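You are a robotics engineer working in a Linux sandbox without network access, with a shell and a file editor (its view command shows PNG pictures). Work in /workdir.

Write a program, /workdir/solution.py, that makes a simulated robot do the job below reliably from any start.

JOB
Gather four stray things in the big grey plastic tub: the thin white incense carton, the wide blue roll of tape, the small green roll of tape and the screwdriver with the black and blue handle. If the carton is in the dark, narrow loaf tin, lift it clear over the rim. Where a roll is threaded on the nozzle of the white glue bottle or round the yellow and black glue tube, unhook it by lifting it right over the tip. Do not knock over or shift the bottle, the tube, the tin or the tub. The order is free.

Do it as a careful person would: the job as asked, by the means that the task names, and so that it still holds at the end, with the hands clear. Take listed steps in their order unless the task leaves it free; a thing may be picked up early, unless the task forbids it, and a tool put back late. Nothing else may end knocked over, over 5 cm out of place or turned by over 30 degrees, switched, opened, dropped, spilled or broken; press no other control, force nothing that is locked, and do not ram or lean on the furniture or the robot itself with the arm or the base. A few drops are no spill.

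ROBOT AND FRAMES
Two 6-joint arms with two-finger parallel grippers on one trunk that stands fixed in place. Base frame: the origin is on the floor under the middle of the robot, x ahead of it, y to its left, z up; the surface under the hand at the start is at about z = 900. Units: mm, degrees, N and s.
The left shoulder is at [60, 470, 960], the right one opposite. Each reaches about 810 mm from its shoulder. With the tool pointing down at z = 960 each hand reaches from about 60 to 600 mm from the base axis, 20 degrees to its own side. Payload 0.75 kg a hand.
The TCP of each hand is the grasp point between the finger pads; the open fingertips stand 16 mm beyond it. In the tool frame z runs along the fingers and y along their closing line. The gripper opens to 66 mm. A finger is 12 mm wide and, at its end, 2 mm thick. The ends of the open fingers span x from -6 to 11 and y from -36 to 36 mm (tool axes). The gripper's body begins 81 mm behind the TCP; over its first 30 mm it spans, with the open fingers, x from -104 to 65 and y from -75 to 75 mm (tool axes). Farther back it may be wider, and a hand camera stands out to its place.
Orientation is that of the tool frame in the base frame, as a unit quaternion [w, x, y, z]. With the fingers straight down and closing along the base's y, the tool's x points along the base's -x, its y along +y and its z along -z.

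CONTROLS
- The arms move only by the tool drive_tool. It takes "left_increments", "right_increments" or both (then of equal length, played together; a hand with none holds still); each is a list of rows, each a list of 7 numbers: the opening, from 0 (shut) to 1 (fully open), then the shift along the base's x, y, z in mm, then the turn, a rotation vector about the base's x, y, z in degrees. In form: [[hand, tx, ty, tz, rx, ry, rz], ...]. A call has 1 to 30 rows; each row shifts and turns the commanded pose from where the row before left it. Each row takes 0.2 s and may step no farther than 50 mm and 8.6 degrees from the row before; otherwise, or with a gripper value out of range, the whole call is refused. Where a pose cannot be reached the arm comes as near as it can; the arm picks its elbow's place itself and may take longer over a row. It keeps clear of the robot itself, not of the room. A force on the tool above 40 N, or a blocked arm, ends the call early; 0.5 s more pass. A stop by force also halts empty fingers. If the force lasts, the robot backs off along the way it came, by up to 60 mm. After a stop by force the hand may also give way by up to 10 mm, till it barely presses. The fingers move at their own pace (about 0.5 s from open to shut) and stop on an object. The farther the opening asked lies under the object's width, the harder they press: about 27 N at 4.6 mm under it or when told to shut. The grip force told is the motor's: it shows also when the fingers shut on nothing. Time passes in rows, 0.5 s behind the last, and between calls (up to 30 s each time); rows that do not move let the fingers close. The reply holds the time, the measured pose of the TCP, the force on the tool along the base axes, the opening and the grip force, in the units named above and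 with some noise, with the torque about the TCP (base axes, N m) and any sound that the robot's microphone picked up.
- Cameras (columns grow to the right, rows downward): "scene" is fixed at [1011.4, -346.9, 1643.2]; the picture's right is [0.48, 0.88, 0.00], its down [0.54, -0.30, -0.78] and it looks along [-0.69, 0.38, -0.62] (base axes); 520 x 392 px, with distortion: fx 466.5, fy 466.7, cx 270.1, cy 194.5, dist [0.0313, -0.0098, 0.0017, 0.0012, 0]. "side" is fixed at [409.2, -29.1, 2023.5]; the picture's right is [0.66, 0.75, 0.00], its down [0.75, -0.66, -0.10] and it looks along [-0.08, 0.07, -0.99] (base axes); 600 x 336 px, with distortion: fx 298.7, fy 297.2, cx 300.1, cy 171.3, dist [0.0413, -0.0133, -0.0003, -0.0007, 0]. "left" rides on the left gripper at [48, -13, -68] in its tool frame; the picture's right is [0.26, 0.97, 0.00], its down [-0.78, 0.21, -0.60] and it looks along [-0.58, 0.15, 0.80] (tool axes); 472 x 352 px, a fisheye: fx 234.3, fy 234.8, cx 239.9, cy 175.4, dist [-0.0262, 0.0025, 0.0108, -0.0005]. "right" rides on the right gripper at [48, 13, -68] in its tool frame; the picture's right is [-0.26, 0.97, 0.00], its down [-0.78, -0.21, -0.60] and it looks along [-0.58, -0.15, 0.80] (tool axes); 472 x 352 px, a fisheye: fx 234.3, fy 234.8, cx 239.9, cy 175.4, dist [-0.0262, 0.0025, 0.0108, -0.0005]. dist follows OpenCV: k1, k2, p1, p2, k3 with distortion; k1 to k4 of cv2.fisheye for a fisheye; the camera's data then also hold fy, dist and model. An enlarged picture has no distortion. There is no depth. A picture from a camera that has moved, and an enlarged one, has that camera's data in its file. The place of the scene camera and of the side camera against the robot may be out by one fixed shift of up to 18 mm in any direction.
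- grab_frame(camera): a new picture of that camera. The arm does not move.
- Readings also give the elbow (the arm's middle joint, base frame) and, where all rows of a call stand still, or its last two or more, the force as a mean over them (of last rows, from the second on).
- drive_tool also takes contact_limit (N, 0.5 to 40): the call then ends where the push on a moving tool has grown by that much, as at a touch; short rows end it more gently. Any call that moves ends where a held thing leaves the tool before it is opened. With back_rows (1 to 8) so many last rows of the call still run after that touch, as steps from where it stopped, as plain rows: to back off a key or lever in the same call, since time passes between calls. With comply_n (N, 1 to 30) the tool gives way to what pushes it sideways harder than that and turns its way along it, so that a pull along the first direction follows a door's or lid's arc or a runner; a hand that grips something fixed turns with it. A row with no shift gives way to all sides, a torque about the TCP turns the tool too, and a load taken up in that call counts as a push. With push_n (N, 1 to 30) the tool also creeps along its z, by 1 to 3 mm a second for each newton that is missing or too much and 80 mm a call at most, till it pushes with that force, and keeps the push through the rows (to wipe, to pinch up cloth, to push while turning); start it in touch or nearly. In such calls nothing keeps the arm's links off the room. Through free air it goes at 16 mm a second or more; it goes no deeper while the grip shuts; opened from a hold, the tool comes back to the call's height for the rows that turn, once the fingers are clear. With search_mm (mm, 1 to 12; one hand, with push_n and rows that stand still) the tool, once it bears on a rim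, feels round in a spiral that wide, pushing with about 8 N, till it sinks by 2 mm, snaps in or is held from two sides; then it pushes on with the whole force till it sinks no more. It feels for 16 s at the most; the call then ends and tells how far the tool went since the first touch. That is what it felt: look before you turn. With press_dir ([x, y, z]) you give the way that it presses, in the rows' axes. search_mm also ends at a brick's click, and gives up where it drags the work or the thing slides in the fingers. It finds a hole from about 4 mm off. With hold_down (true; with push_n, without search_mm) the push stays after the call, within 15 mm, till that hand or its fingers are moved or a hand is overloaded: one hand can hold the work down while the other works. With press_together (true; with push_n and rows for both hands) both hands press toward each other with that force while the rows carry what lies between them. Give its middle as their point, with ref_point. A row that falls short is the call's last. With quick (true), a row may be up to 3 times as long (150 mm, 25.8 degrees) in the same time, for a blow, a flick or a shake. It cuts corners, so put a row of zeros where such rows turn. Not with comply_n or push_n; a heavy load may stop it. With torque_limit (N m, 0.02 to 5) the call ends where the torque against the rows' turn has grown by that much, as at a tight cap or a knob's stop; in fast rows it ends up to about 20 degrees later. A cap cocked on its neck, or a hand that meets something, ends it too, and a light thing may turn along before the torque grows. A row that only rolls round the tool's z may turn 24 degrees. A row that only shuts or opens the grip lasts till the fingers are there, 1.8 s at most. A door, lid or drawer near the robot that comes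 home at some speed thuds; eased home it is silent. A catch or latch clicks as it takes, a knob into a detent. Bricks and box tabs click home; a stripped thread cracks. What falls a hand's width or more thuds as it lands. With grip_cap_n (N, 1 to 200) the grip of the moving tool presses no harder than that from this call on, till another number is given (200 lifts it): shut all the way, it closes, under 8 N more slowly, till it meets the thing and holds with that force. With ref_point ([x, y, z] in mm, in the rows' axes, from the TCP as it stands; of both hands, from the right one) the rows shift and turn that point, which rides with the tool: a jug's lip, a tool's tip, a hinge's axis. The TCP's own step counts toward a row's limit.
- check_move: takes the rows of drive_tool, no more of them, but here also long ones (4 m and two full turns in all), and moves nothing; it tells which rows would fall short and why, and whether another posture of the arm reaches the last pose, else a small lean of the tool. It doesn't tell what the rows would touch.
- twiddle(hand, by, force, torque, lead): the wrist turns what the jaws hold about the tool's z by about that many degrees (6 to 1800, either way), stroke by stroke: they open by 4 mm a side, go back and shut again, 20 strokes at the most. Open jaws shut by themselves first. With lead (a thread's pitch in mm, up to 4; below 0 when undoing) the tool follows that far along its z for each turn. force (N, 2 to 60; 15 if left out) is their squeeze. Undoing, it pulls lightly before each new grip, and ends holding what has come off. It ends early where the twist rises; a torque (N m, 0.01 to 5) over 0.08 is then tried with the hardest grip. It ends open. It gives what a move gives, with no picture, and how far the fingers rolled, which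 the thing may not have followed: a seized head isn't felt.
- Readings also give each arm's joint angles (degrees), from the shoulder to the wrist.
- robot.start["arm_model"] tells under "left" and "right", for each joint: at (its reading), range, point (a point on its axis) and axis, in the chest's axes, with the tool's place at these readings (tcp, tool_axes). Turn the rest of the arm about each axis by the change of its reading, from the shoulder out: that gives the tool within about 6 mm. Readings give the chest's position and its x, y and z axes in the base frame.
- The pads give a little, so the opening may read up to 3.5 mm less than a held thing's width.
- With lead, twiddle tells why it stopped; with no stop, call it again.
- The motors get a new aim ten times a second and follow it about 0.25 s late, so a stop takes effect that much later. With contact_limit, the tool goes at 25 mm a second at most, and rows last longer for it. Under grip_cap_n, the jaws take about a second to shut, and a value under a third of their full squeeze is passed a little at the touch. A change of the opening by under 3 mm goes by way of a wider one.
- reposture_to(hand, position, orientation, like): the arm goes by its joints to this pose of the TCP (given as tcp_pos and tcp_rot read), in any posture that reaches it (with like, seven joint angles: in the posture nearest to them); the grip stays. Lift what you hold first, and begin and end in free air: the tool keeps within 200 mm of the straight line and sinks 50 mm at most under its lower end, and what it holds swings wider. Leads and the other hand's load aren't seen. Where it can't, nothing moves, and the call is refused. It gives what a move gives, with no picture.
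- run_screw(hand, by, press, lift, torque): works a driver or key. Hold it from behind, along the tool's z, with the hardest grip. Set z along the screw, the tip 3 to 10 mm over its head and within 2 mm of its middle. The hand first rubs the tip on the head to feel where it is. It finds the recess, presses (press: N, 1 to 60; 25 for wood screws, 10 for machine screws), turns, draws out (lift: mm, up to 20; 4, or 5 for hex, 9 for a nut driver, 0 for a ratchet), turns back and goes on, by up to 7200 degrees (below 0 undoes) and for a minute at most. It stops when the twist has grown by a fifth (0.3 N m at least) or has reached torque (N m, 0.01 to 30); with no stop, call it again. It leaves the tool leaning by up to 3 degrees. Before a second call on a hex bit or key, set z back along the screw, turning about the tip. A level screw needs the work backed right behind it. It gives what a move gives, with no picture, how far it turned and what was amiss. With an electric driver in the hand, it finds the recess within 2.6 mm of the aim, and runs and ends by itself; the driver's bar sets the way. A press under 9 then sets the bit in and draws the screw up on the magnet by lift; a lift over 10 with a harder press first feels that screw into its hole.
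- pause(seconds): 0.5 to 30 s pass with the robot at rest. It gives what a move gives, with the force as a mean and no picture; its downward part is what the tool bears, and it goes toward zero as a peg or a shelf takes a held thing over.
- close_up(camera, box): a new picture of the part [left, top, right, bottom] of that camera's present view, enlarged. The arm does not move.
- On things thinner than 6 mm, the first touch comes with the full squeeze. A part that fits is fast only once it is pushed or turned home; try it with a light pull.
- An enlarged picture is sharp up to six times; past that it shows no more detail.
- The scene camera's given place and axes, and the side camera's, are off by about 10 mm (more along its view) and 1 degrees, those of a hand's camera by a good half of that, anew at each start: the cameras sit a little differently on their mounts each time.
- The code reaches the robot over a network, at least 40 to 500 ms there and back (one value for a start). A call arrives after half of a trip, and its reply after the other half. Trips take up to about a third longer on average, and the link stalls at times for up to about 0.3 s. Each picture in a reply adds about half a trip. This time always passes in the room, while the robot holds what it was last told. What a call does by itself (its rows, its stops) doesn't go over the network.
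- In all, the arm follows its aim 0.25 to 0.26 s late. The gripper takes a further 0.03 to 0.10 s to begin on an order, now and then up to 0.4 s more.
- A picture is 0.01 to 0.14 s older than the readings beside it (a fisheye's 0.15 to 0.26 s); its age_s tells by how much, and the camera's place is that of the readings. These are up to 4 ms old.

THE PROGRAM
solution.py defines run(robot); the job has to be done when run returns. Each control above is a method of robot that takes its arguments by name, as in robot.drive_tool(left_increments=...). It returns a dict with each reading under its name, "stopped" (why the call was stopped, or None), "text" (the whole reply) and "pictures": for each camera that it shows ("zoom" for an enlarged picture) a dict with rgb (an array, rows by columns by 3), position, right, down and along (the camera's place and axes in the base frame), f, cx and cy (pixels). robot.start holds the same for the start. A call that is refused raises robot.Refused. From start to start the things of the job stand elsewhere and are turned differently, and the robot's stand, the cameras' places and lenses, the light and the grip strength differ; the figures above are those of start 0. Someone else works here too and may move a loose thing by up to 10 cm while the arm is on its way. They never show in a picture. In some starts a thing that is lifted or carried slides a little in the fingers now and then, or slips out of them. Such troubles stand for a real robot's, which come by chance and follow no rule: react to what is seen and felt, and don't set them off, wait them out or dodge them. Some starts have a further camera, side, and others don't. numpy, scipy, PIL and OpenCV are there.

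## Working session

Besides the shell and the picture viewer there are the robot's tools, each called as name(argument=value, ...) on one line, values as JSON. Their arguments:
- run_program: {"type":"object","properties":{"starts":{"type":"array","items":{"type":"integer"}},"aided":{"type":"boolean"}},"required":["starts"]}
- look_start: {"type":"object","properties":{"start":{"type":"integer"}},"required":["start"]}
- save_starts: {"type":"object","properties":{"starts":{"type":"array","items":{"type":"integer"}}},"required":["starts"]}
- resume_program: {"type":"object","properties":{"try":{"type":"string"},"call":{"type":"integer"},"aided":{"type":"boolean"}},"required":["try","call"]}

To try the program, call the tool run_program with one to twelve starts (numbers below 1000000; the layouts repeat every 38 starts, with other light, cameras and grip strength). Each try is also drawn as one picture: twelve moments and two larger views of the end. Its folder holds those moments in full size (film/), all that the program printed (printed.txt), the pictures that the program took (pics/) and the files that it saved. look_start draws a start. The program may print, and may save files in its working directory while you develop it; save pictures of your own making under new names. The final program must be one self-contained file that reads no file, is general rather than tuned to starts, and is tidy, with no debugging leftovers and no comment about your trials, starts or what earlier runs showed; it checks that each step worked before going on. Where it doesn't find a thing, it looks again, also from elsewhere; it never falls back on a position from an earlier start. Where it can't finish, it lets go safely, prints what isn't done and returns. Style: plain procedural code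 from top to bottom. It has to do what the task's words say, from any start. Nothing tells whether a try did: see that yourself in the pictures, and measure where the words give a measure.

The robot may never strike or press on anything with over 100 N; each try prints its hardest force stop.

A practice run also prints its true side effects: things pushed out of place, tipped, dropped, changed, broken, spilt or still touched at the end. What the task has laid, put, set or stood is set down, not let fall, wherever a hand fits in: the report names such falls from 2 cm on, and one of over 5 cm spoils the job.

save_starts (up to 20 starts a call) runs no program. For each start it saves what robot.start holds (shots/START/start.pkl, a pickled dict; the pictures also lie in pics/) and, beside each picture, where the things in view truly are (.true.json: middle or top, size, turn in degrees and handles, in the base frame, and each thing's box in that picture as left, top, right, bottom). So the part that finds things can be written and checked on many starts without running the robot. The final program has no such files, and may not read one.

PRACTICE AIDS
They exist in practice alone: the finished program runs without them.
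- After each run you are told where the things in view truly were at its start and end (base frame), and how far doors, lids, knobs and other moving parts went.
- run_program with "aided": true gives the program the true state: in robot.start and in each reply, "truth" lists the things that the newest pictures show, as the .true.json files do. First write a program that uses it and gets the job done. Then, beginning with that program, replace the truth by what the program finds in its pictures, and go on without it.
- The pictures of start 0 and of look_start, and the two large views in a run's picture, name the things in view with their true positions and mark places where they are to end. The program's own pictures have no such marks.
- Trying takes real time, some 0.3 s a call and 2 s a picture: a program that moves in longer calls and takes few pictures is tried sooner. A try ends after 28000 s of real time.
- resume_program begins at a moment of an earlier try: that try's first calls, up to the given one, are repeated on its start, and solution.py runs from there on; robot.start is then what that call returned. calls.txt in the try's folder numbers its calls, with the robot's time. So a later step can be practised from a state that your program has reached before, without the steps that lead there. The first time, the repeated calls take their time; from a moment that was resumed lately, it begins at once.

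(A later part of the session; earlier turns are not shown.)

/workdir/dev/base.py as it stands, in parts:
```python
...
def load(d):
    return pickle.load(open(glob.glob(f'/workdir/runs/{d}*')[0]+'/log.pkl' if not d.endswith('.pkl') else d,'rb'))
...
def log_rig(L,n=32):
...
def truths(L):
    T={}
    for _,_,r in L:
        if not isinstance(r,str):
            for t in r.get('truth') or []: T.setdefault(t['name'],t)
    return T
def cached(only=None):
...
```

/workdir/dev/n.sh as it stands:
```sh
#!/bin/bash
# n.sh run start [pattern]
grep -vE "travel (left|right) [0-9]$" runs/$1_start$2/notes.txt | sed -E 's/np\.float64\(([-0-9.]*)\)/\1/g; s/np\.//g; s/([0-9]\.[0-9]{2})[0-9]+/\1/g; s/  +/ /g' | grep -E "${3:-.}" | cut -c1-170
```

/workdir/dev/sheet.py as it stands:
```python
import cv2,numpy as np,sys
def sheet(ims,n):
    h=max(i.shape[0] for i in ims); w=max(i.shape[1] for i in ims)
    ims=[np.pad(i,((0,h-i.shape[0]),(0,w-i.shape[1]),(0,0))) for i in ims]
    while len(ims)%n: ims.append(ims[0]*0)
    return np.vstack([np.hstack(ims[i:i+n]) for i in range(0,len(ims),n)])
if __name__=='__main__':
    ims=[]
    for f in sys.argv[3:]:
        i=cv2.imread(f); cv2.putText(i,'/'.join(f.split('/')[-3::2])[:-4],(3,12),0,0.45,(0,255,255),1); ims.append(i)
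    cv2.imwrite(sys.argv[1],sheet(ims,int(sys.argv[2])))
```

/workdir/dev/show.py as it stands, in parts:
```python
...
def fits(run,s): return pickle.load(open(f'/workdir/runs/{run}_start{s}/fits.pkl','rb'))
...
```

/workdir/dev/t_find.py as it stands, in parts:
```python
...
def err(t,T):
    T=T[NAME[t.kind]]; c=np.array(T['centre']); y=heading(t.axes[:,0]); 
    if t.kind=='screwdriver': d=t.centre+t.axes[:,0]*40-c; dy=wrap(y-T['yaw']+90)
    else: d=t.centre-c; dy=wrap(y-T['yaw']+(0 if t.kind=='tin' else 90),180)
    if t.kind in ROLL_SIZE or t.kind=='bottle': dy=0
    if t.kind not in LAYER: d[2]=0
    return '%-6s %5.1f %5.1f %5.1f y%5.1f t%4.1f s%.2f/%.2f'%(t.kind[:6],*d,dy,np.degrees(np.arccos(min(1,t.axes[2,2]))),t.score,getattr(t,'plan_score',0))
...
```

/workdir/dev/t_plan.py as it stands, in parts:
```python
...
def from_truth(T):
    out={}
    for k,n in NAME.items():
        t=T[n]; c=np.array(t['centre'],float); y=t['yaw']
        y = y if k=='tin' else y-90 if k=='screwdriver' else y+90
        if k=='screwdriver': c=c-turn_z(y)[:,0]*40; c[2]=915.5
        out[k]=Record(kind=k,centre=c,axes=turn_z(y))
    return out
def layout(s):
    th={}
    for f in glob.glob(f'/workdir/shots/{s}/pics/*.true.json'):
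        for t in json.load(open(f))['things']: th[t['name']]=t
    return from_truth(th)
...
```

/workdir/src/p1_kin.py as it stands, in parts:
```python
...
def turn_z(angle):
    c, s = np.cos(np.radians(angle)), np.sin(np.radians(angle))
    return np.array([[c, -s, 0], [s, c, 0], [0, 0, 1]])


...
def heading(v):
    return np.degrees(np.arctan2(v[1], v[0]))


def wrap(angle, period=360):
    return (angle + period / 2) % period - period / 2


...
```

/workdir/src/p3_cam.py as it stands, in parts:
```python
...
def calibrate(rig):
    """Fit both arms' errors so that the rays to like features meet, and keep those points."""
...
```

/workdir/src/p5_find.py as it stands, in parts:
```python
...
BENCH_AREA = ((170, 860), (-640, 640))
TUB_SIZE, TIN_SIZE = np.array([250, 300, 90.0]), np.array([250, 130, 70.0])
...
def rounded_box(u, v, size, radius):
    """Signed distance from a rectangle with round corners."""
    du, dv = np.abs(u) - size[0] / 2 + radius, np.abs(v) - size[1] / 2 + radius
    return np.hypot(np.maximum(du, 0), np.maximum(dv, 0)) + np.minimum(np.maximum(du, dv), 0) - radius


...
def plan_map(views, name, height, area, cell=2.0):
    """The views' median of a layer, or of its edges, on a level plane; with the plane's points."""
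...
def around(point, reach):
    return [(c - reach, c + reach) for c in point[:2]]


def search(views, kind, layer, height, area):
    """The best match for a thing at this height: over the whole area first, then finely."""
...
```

View /workdir/start0/pics/000_scene.png

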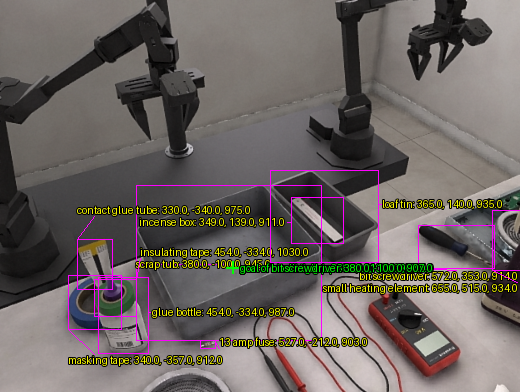

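```bash
cd /workdir && cat > dev/mkcache.py <<'E'
exec(open('/workdir/dev/base.py').read())
run=sys.argv[1]
for s in sys.argv[2:]:
    L=load(f'/workdir/runs/{run}_start{s}/log.pkl'); rig=log_rig(L[:52] if 0 else L); k=calibrate(rig); rig.truth=truths(L); rig.robot=None; rig.reply={k:v for k,v in rig.reply.items() if k!='pictures'}
    rig.all=rig.views
    pickle.dump(rig,open(f'/workdir/cache/{s}.pkl','wb'))
E
(python dev/mkcache.py 010 1 3 5 6 & python dev/mkcache.py 010 9 13 25; wait); 
cat > /tmp/x.py <<'E'
exec(open('/workdir/dev/t_plan.py').read().split("if __name__")[0])
for s in range(38):
    T=layout(s)
    print(s,' | '.join('%s %4.0f %4.0f %4.0f y%4.0f'%(k[:5],*t.centre,wrap(heading(t.axes[:,0]),360 if k=='screwdriver' else 180)) for k,t in T.items() if k in('tub','tin','carton','green roll','blue roll','screwdriver')), 'tube %.0f %.0f'%tuple(T['tube'].centre[:2]))
E
python /tmp/x.py
```

```text
0 tub  380 -100  945 y   0 | tin  365  140  935 y   3 | carto  349  139  911 y   3 | green  454 -334 1030 y -25 | blue   340 -357  912 y   0 | screw  534  341  916 y  18 tube 330 -340
1 tub  380  -50  945 y   0 | tin  365  195  935 y   0 | carto  349  195  911 y   0 | green  457 -336 1030 y  16 | blue   340 -307  912 y   0 | screw  534  391  916 y  18 tube 330 -290
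2 tub  380    0  945 y   0 | tin  361  259  935 y   5 | carto  377  260  911 y   5 | green  455 -236 1030 y  32 | blue   340 -257  912 y   0 | screw  534  441  916 y  18 tube 330 -240
3 tub  380  -50  945 y   0 | tin  365  195  935 y   0 | carto  349  195  911 y   0 | green  459 -341 1030 y -34 | blue   340 -307  912 y   0 | screw  534  391  916 y  18 tube 330 -290
4 tub  380 -100  945 y   0 | tin  365  145  935 y   0 | carto  349  145  911 y   0 | green  437 -318 1030 y -10 | blue   340 -357  912 y   0 | screw  534  341  916 y  18 tube 330 -340
5 tub  430    0  945 y   0 | tin  415  245  935 y   0 | carto  399  245  911 y   0 | green  495 -307 1030 y  -5 | blue   390 -257  912 y   0 | screw  584  441  916 y  18 tube 380 -240
6 tub  380    0  945 y   0 | tin  368  231  935 y  -1 | carto  352  231  911 y  -1 | green  451 -303 1030 y -15 | blue   340 -257  912 y   0 | screw  534  441  916 y  18 tube 330 -240
7 tub  480    0  945 y   0 | tin  465  245  935 y   0 | carto  449  245  911 y   0 | green  548 -206 1030 y -29 | blue   440 -257  912 y   0 | screw  634  441  916 y  18 tube 430 -240
8 tub  380  -50  945 y   0 | tin  365  195  935 y   0 | carto  349  195  911 y   0 | green  460 -316 1030 y   0 | blue   340 -307  912 y   0 | screw  534  391  916 y  18 tube 330 -290
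9 tub  480  -50  945 y   0 | tin  465  195  935 y   0 | carto  449  195  911 y   0 | green  542 -278 1030 y   2 | blue   440 -307  912 y   0 | screw  634  391  916 y  18 tube 430 -290
10 tub  430  -50  945 y   0 | tin  415  195  935 y   0 | carto  399  195  911 y   0 | green  513 -296 1030 y -88 | blue   390 -307  912 y   0 | screw  584  391  916 y  18 tube 380 -290
11 tub  480 -100  945 y   0 | tin  445  150  935 y -10 | carto  461  147  911 y -10 | green  555 -371 1030 y  -4 | blue   440 -357  912 y   0 | screw  634  341  916 y  18 tube 430 -340
12 tub  480 -100  945 y   0 | tin  465  145  935 y   0 | carto  449  145  911 y   0 | green  567 -407 1030 y -12 | blue   440 -357  912 y   0 | screw  634  341  916 y  18 tube 430 -340
13 tub  430 -100  945 y   0 | tin  415  145  935 y   0 | carto  399  145  911 y   0 | green  503 -415 1030 y   5 | blue   390 -357  912 y   0 | screw  584  341  916 y  18 tube 380 -340
14 tub  430  -50  945 y   0 | tin  415  195  935 y   0 | carto  399  195  911 y   0 | green  509 -249 1030 y -84 | blue   390 -307  912 y   0 | screw  584  391  916 y  18 tube 380 -290
15 tub  430  -50  945 y   0 | tin  415  195  935 y   0 | carto  399  195  911 y   0 | green  508 -329 1030 y  89 | blue   390 -307  912 y   0 | screw  584  391  916 y  18 tube 380 -290
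16 tub  355 -100  945 y   2 | tin  365  145  935 y   0 | carto  349  145  911 y   0 | green  437 -386 1030 y   5 | blue   340 -357  912 y   0 | screw  534  341  916 y  18 tube 330 -340
17 tub  353  -80  945 y  -4 | tin  365  195  935 y   0 | carto  349  195  911 y   0 | green  458 -298 1030 y  53 | blue   340 -307  912 y   0 | screw  534  391  916 y  18 tube 330 -290
18 tub  480    0  945 y   0 | tin  448  250  935 y   3 | carto  432  249  911 y   3 | green  568 -237 1030 y  16 | blue   440 -257  912 y   0 | screw  634  441  916 y  18 tube 430 -240
19 tub  430  -50  945 y   0 | tin  415  195  935 y   0 | carto  399  195  911 y   0 | green  509 -248 1030 y  71 | blue   390 -307  912 y   0 | screw  584  391  916 y  18 tube 380 -290
20 tub  430  -50  945 y   0 | tin  415  195  935 y   0 | carto  399  195  911 y   0 | green  494 -323 1030 y -84 | blue   390 -307  912 y   0 | screw  584  391  916 y  18 tube 380 -290
21 tub  380 -100  945 y   0 | tin  365  145  935 y   0 | carto  349  145  911 y   0 | green  437 -344 1030 y   2 | blue   340 -357  912 y   0 | screw  534  341  916 y  18 tube 330 -340
22 tub  380 -100  945 y   0 | tin  365  145  935 y   0 | carto  349  145  911 y   0 | green  452 -424 1030 y -51 | blue   340 -357  912 y   0 | screw  534  341  916 y  18 tube 330 -340
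23 tub  380 -100  945 y   0 | tin  365  145  935 y   0 | carto  349  145  911 y   0 | green  461 -416 1030 y   1 | blue   340 -357  912 y   0 | screw  534  341  916 y  18 tube 330 -340
24 tub  430  -50  945 y   0 | tin  415  195  935 y   0 | carto  399  195  911 y   0 | green  504 -364 1030 y -68 | blue   390 -307  912 y   0 | screw  584  391  916 y  18 tube 380 -290
25 tub  480  -50  945 y   0 | tin  445  198  935 y   6 | carto  429  196  911 y   6 | green  550 -270 1030 y   9 | blue   440 -307  912 y   0 | screw  634  391  916 y  18 tube 430 -290
26 tub  430 -100  945 y   0 | tin  415  145  935 y   0 | carto  399  145  911 y   0 | green  513 -387 1030 y  20 | blue   390 -357  912 y   0 | screw  584  341  916 y  18 tube 380 -340
27 tub  480  -50  945 y   0 | tin  465  195  935 y   0 | carto  449  195  911 y   0 | green  536 -270 1030 y   2 | blue   440 -307  912 y   0 | screw  634  391  916 y  18 tube 430 -290
28 tub  401    6  945 y   4 | tin  415  245  935 y   0 | carto  399  245  911 y   0 | green  508 -254 1030 y  51 | blue   390 -257  912 y   0 | screw  584  441  916 y  18 tube 380 -240
29 tub  480  -50  945 y   0 | tin  465  195  935 y   0 | carto  449  195  911 y   0 | green  540 -380 1030 y -15 | blue   440 -307  912 y   0 | screw  634  391  916 y  18 tube 430 -290
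30 tub  380 -100  945 y   0 | tin  360  160  935 y   0 | carto  376  160  911 y   0 | green  461 -353 1030 y -33 | blue   340 -357  912 y   0 | screw  534  341  916 y  18 tube 330 -340
31 tub  430    0  945 y   0 | tin  415  245  935 y   0 | carto  399  245  911 y   0 | green  509 -288 1030 y  17 | blue   390 -257  912 y   0 | screw  584  441  916 y  18 tube 380 -240
32 tub  430    0  945 y   0 | tin  426  241  935 y  -5 | carto  410  242  911 y  -4 | green  497 -345 1030 y  61 | blue   390 -257  912 y   0 | screw  584  441  916 y  18 tube 380 -240
33 tub  430  -50  945 y   0 | tin  415  195  935 y   0 | carto  399  195  911 y   0 | green  499 -314 1030 y  48 | blue   390 -307  912 y   0 | screw  584  391  916 y  18 tube 380 -290
34 tub  430 -100  945 y   0 | tin  410  149  935 y -10 | carto  394  152  911 y  -9 | green  497 -334 1030 y  35 | blue   390 -357  912 y   0 | screw  584  341  916 y  18 tube 380 -340
35 tub  380  -50  945 y   0 | tin  379  192  935 y  -5 | carto  363  193  911 y  -5 | green  457 -360 1030 y  -2 | blue   340 -307  912 y   0 | screw  534  391  916 y  18 tube 330 -290
36 tub  380 -100  945 y   0 | tin  365  145  935 y   0 | carto  349  145  911 y   0 | green  471 -373 1030 y  11 | blue   340 -357  912 y   0 | screw  534  341  916 y  18 tube 330 -340
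37 tub  480  -50  945 y   0 | tin  473  182  935 y   1 | carto  489  182  911 y   1 | green  552 -333 1030 y -36 | blue   440 -307  912 y   0 | screw  634  391  916 y  18 tube 430 -290
```

```bash
cd /workdir && cat > /tmp/x.py <<'E'
exec(open('/workdir/dev/base.py').read())
ims=[]
for n,rig in cached([9,13,25,5]):
    e,g=plan_map(rig.views,'edges',970,BENCH_AREA,3.0)
    k,g=plan_map(rig.views,'grey',940,BENCH_AREA,3.0)
    ims.append(np.hstack([np.nan_to_num(e)[::-1,::-1]*170,np.clip(np.nan_to_num(k,nan=-1)[::-1,::-1]*130+100,0,255)]))
cv2.imwrite('view/a.png',cv2.resize(np.vstack(ims).astype(np.uint8),None,fx=1.3,fy=1.3))
E
python /tmp/x.py
```

```text
(no output)
```

View /workdir/view/a.png

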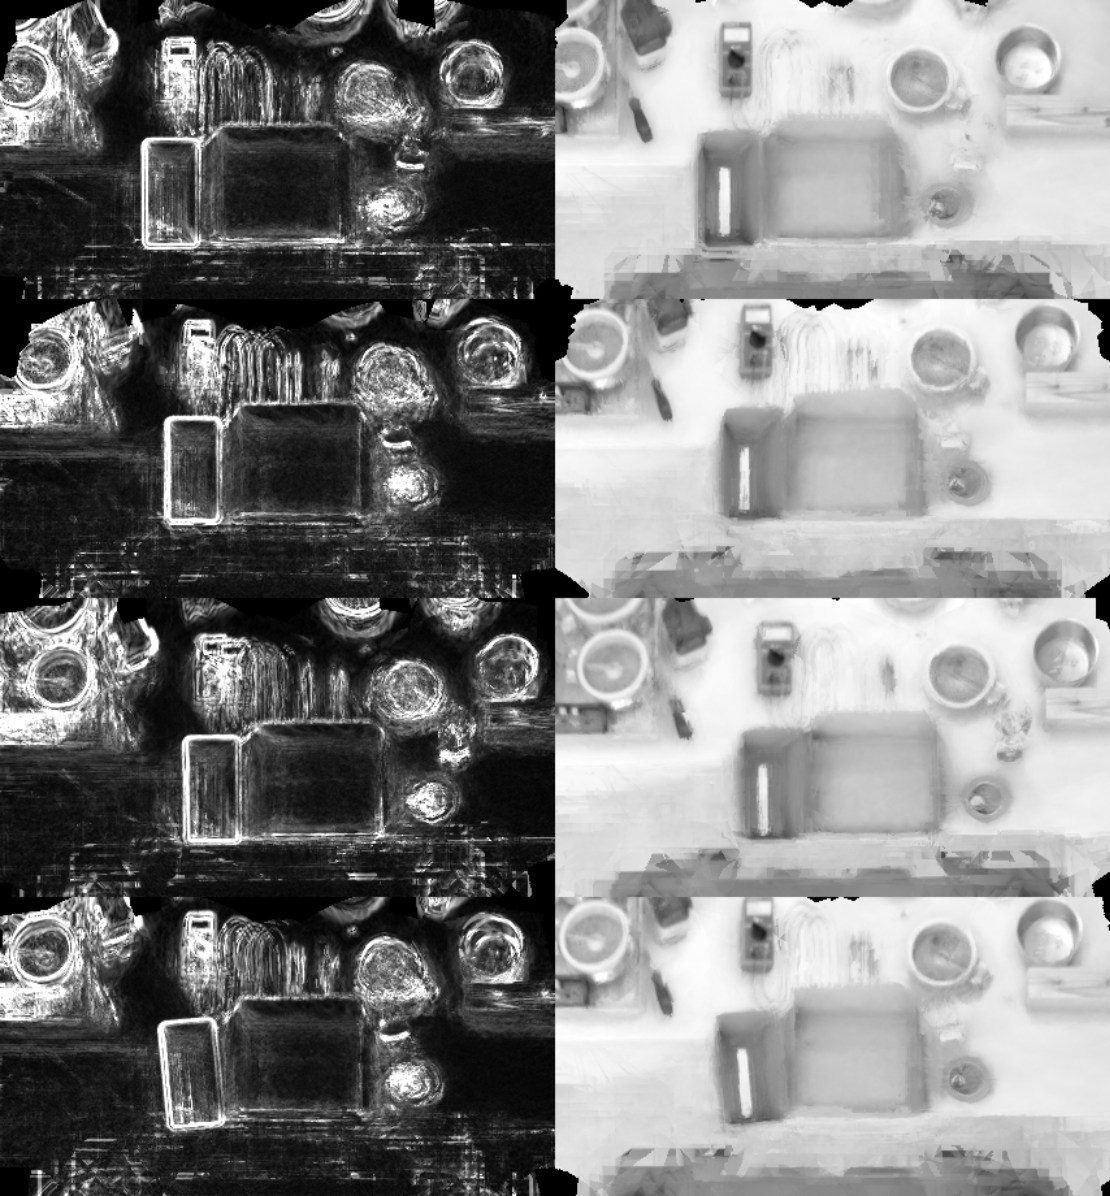

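```bash
cd /workdir && cat > /tmp/x.py <<'E'
exec(open('/workdir/dev/t_find.py').read().split("if __name__")[0])
F,RIG=pickle.load(open('runs/010_start9/fits.pkl','rb'))
print({k:(t.centre,round(heading(t.axes[:,0]))) for k,t in RIG.things.items()})
for n,rig in cached([9]):
    print(rig.truth['loaf tin'])
    t=search(rig.views,'tin','edges',970,BENCH_AREA); print(err(t,rig.truth))
    t=search(rig.views,'tin','edges',970,around(t.centre,200)); print(err(t,rig.truth))
    t=search(RIG.views,'tin','edges',970,BENCH_AREA); print(err(t,rig.truth))
    t=search(RIG.views,'tin','edges',970,around(t.centre,200)); print(err(t,rig.truth))
E
python /tmp/x.py; bash dev/n.sh 010 9 | head -5
```

```text
{'tub': (array([479.5, -50. , 990. ]), 0), 'tin': (array([743.5,  19. , 970. ]), 2), 'bottle': (array([ 540.53, -275.44, 1046.  ]), 0), 'tube': (array([ 427. , -285.5, 1042. ]), 174), 'blue roll': (array([529.53,  20.75, 916.5 ]), -84), 'screwdriver': (array([415.7 ,  39.61, 919.5 ]), -97), 'carton': (array([461.5 , -72.62, 911.  ]), -84), 'green roll': (array([523.99, -86.04, 913.5 ]), 24)}
{'name': 'loaf tin', 'centre': [465.0, 195.0, 935.0], 'size': [250.0, 130.0, 70.0], 'yaw': 0.0, 'tilt': 0, 'foot_top_z': [900.0, 970.0]}
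tin    277.0 -176.0   0.0 y  2.5 t 0.0 s0.42/0.00
tin    277.0 -176.0   0.0 y  2.5 t 0.0 s0.42/0.00
tin     -2.0  -2.0   0.0 y  0.0 t 0.0 s0.43/0.00
tin     -2.0  -2.0   0.0 y  0.0 t 0.0 s0.43/0.00
 52 54.0 {'left': 1000, 'right': 665}
 52 54.0 {'tub': 0.8, 'tin': 0.37, 'bottle': 0.3, 'tube': 0.67, 'blue roll': 0.74, 'screwdriver': 0.88, 'carton': 0.53, 'green roll': 0.85} sag -1.70 -1.08
 52 54.0 plan blue roll ('right', 40, 0, 0.0, 2.0, 0.0, False) [533.5 22. 916.5] 8.30
 54 88.2 look blue roll [-0.3 0.4 0. ] score 0.72 of 40
 56 90.3 look blue roll [0.8 0.1 0. ] score 0.55 of 58
```

```bash
cd /workdir && cat > /tmp/x.py <<'E'
exec(open('/workdir/dev/t_plan.py').read().split("if __name__")[0])
M={}
for n,rig in cached():
    T=from_truth(rig.truth); out={}
    for kind,z,size in (('tin',970,TIN_SIZE),('tub',990,TUB_SIZE)):
        e,g=plan_map(rig.views,'edges',z,BENCH_AREA,3.0)
        k,_=plan_map(rig.views,'grey',z-20,BENCH_AREA,3.0)
        out[kind]=(e,k,g,T[kind])
        u,v,_=np.moveaxis((g-T[kind].centre)@T[kind].axes,-1,0); d=rounded_box(u,v,size,14)
        print(n,kind,np.array([np.nanmean(e[(d>=a)&(d<a+2)]) for a in range(-18,16,2)]), '%.2f %.2f'%(np.nanmedian(k[d<-10]),np.nanmedian(k[(d>15)&(d<40)])))
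    M[n]=out
pickle.dump(M,open('/tmp/maps.pkl','wb'))
E
python /tmp/x.py | sort -k2,2 -s | cut -c1-130
```

```text
0 tin [0.59 0.56 0.7  0.96 1.13 1.14 1.12 1.13 1.23 1.28 1.09 0.72 0.48 0.4  0.43 0.43 0.43] 0.24 0.56
1 tin [0.65 0.58 0.87 0.88 0.93 0.96 1.49 1.29 1.12 0.96 1.05 0.62 0.8  0.48 0.43 0.29 0.42] 0.23 0.68
2 tin [0.59 0.75 0.97 1.02 1.14 1.13 1.12 1.16 1.15 1.01 0.73 0.49 0.35 0.36 0.33 0.32 0.33] 0.21 0.66
3 tin [0.81 0.62 0.7  1.04 1.16 0.87 1.01 0.74 0.57 0.94 1.07 0.58 0.58 0.51 0.7  0.56 0.39] 0.20 0.51
4 tin [0.48 0.71 0.68 1.13 0.79 1.37 1.22 1.3  1.32 1.01 0.88 0.94 0.41 0.67 0.32 0.38 0.42] 0.22 0.65
5 tin [0.52 0.56 0.54 0.9  0.87 1.16 1.02 1.48 1.12 1.23 1.11 0.65 0.54 0.43 0.39 0.41 0.36] 0.21 0.82
6 tin [0.7  0.65 0.72 0.81 0.74 1.06 0.99 1.05 0.83 0.77 0.83 0.91 0.84 0.73 0.68 0.49 0.56] 0.18 0.53
7 tin [0.78 0.53 0.98 0.82 1.16 0.97 1.26 1.37 1.01 0.64 0.97 0.58 0.47 0.37 0.41 0.39 0.39] 0.22 0.90
9 tin [0.48 0.64 0.57 1.35 1.26 1.28 1.42 1.21 1.11 1.05 0.78 0.58 0.37 0.4  0.52 0.31 0.42] 0.22 0.87
10 tin [0.68 0.54 0.36 1.23 1.09 0.9  1.43 1.08 1.19 1.31 1.09 0.5  0.57 0.43 0.47 0.34 0.38] 0.22 0.81
11 tin [0.48 0.52 0.65 0.92 1.12 1.12 1.21 1.27 1.18 1.16 0.95 0.74 0.49 0.41 0.36 0.37 0.36] 0.24 0.81
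12 tin [0.3  0.45 0.66 0.63 1.24 1.5  0.91 1.17 1.4  1.21 1.05 0.67 0.48 0.4  0.4  0.51 0.46] 0.21 0.82
13 tin [0.58 0.7  0.5  1.19 0.8  1.27 1.14 1.28 1.35 0.79 0.86 1.06 0.53 0.62 0.35 0.47 0.38] 0.22 0.80
16 tin [0.46 0.5  0.7  0.75 1.06 1.35 1.08 1.25 1.3  1.04 0.98 1.01 0.52 0.48 0.27 0.33 0.34] 0.26 0.72
17 tin [0.75 0.57 1.   0.82 1.12 0.96 1.17 1.38 0.99 0.9  0.92 0.59 1.05 0.5  0.41 0.3  0.35] 0.18 0.64
18 tin [0.48 0.56 0.75 1.03 1.16 1.13 1.27 1.31 1.17 1.14 0.95 0.73 0.46 0.4  0.35 0.34 0.36] 0.23 0.89
22 tin [0.45 0.47 0.77 0.82 1.18 1.37 0.97 0.97 1.37 1.22 0.99 0.89 0.45 0.44 0.33 0.38 0.47] 0.24 0.71
25 tin [0.51 0.7  0.89 0.95 1.02 0.96 0.92 1.06 1.07 1.1  0.89 0.68 0.54 0.39 0.35 0.34 0.33] 0.25 0.85
28 tin [0.57 0.77 0.82 1.04 0.94 0.8  1.18 1.18 1.13 0.88 0.92 0.8  0.4  0.44 0.37 0.41 0.4 ] 0.20 0.77
34 tin [0.66 0.67 0.85 1.05 1.11 1.1  1.   0.98 1.11 1.15 0.99 0.7  0.59 0.48 0.41 0.42 0.4 ] 0.19 0.77
37 tin [0.32 0.45 0.6  0.89 1.18 1.23 1.13 1.05 1.3  1.34 1.   0.58 0.45 0.51 0.47 0.45 0.52] 0.22 0.84
0 tub [0.37 0.29 0.46 0.35 0.4  0.47 0.7  1.14 1.3  1.18 0.8  0.89 0.58 0.56 0.53 0.45 0.54] 0.66 0.61
1 tub [0.4  0.3  0.38 0.38 0.3  0.56 1.   0.67 1.3  1.08 1.29 0.73 0.64 0.43 0.43 0.46 0.4 ] 0.66 0.60
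2 tub [0.36 0.31 0.32 0.33 0.53 0.58 0.92 0.84 1.03 1.13 0.56 0.82 0.44 0.37 0.38 0.34 0.41] 0.64 0.57
3 tub [0.37 0.28 0.43 0.73 0.3  0.74 0.75 0.84 0.81 0.59 1.22 0.54 0.65 0.38 0.55 0.5  0.34] 0.65 0.54
4 tub [0.36 0.34 0.38 0.43 0.6  0.77 1.01 1.07 1.35 1.09 0.8  0.56 0.54 0.58 0.45 0.47 0.63] 0.66 0.57
5 tub [0.32 0.32 0.23 0.38 0.38 0.51 0.62 0.93 1.11 1.43 0.98 0.53 0.61 0.56 0.43 0.53 0.51] 0.66 0.78
6 tub [0.43 0.27 0.63 0.77 0.36 0.68 0.88 0.47 0.64 0.31 0.79 0.54 0.54 0.86 0.67 0.48 0.82] 0.62 0.47
7 tub [0.17 0.28 0.31 0.21 0.55 0.48 0.65 1.12 0.93 1.1  0.61 0.7  0.61 0.44 0.42 0.49 0.49] 0.66 0.86
9 tub [0.21 0.24 0.3  0.3  0.48 0.54 1.17 1.09 1.13 0.83 0.7  0.47 0.55 0.39 0.36 0.54 0.41] 0.68 0.89
10 tub [0.37 0.29 0.23 0.42 0.32 0.54 0.64 1.25 1.14 1.22 0.86 0.56 0.59 0.62 0.47 0.6  0.47] 0.65 0.77
11 tub [0.27 0.3  0.43 0.29 0.42 0.56 0.66 1.14 1.3  1.01 0.71 0.36 0.62 0.46 0.31 0.48 0.44] 0.67 0.87
12 tub [0.24 0.27 0.38 0.25 0.28 0.46 0.45 1.06 1.24 1.19 0.95 0.34 0.56 0.42 0.3  0.52 0.51] 0.65 0.86
13 tub [0.34 0.34 0.21 0.4  0.65 0.25 1.13 0.82 0.94 0.66 0.77 0.96 0.59 0.49 0.43 0.47 0.48] 0.66 0.81
16 tub [0.4  0.4  0.38 0.36 0.48 0.57 0.87 1.17 1.21 1.01 0.86 0.83 0.57 0.45 0.43 0.38 0.43] 0.64 0.48
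17 tub [0.41 0.53 0.7  0.81 0.82 0.81 0.8  0.63 0.47 0.42 0.48 0.52 0.57 0.57 0.52 0.44 0.37] 0.62 0.50
18 tub [0.16 0.24 0.28 0.18 0.32 0.36 0.58 1.1  1.22 1.23 0.62 0.5  0.43 0.4  0.32 0.42 0.44] 0.67 0.88
22 tub [0.37 0.33 0.39 0.36 0.42 0.51 0.92 1.19 1.3  1.15 0.78 0.88 0.5  0.44 0.48 0.42 0.46] 0.65 0.69
25 tub [0.22 0.24 0.29 0.24 0.3  0.72 0.58 0.78 0.85 0.91 0.94 0.43 0.7  0.39 0.34 0.52 0.45] 0.67 0.86
28 tub [0.32 0.31 0.32 0.35 0.47 0.65 0.8  0.92 1.02 0.97 0.81 0.65 0.48 0.39 0.36 0.39 0.38] 0.65 0.71
34 tub [0.33 0.31 0.22 0.39 0.62 0.25 1.06 0.72 0.61 0.92 0.88 1.1  0.51 0.55 0.49 0.48 0.45] 0.65 0.80
37 tub [0.21 0.23 0.28 0.22 0.26 0.44 0.76 1.14 1.14 1.18 0.71 0.51 0.61 0.37 0.4  0.65 0.37] 0.67 0.88
```

```bash
cd /workdir && cat > /tmp/x.py <<'E'
exec(open('/workdir/dev/t_plan.py').read().split("if __name__")[0])
M=pickle.load(open('/tmp/maps.pkl','rb'))
def scores(size,half,level,grid,evenness,dark=None,w=0):
    cell=3.0; reach=210; steps=np.arange(-(reach // cell), reach // cell + 1) * cell
    x, y = np.meshgrid(steps, steps, indexing='ij')
    known, level = np.isfinite(level).astype(np.float32), np.nan_to_num(level)
    best=np.full(level.shape,-9.)
    for yaw in range(0,180,4):
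        c, s = turn_z(yaw)[:2, 0]
        box=rounded_box(c * x + s * y, c * y - s * x,size,14)
        distance = np.abs(box)-half
        score = np.zeros_like(level)
        for sign, zone in ((1, distance < -1), (-1, (distance > 2) & (distance < 10))):
            kernel = (zone / zone.sum()).astype(np.float32)
            share, total, squares = [cv2.filter2D(m, -1, kernel, borderType=cv2.BORDER_CONSTANT) for m in (known, level, level ** 2)]
            mean = total / np.maximum(share, 0.01)
            scatter = np.sqrt(np.maximum(squares / np.maximum(share, 0.01) - mean ** 2, 0))
            score += np.where(share > 0.6, sign * mean - evenness * scatter, -9)
        best=np.maximum(best,score)
    return best
for kind,size,half,ev in (('tin',TIN_SIZE-1,3.5,.15),('tin',TIN_SIZE-8,7,.15),('tin',TIN_SIZE-8,7,.4),('tub',TUB_SIZE-3,3.5,.15),('tub',TUB_SIZE-3,4.5,.3)):
    out=[]
    for n in M:
        e,k,g,T=M[n][kind]; S=scores(size,half,e,g,ev); near=np.linalg.norm((g-T.centre)[...,:2],axis=-1)<25
        out.append((S[near].max(),S[~near].max()))
    out=np.array(out); print(kind,half,ev,'\n',out[:,0],'\n',out[:,0]-out[:,1])
E
python /tmp/x.py
```

```text
tin 3.5 0.15 
 [0.39 0.33 0.4  0.31 0.34 0.41 0.45 0.36 0.28 0.37 0.4  0.41 0.32 0.43 0.55 0.38 0.42 0.38 0.53 0.36 0.43] 
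 [ 0.19  0.17  0.26  0.16  0.2   0.19  0.26  0.17 -0.02  0.14  0.22  0.1   0.17  0.17  0.34  0.23  0.17  0.22  0.29  0.18  0.23]
tin 7 0.15 
 [0.53 0.57 0.63 0.53 0.64 0.6  0.58 0.73 0.68 0.58 0.63 0.71 0.64 0.61 0.7  0.67 0.59 0.63 0.67 0.57 0.67] 
 [0.33 0.32 0.4  0.34 0.38 0.35 0.34 0.4  0.38 0.34 0.36 0.38 0.39 0.34 0.37 0.39 0.35 0.36 0.38 0.34 0.36]
tin 7 0.4 
 [0.36 0.4  0.47 0.35 0.48 0.43 0.4  0.59 0.53 0.41 0.48 0.56 0.49 0.45 0.55 0.51 0.42 0.46 0.51 0.4  0.51] 
 [0.35 0.36 0.44 0.36 0.42 0.38 0.37 0.45 0.43 0.37 0.4  0.43 0.44 0.38 0.43 0.45 0.39 0.4  0.42 0.37 0.4 ]
tub 3.5 0.15 
 [0.61 0.6  0.68 0.62 0.7  0.68 0.67 0.69 0.6  0.65 0.74 0.71 0.75 0.5  0.56 0.76 0.66 0.71 0.74 0.59 0.66] 
 [0.3  0.37 0.39 0.32 0.41 0.4  0.38 0.36 0.33 0.36 0.44 0.37 0.46 0.23 0.31 0.39 0.36 0.35 0.38 0.36 0.35]
tub 4.5 0.3 
 [0.56 0.54 0.61 0.57 0.59 0.67 0.56 0.53 0.45 0.6  0.65 0.63 0.61 0.4  0.48 0.65 0.61 0.62 0.61 0.5  0.55] 
 [0.41 0.33 0.45 0.4  0.41 0.49 0.4  0.35 0.27 0.44 0.44 0.42 0.45 0.25 0.35 0.45 0.43 0.44 0.38 0.36 0.31]
```

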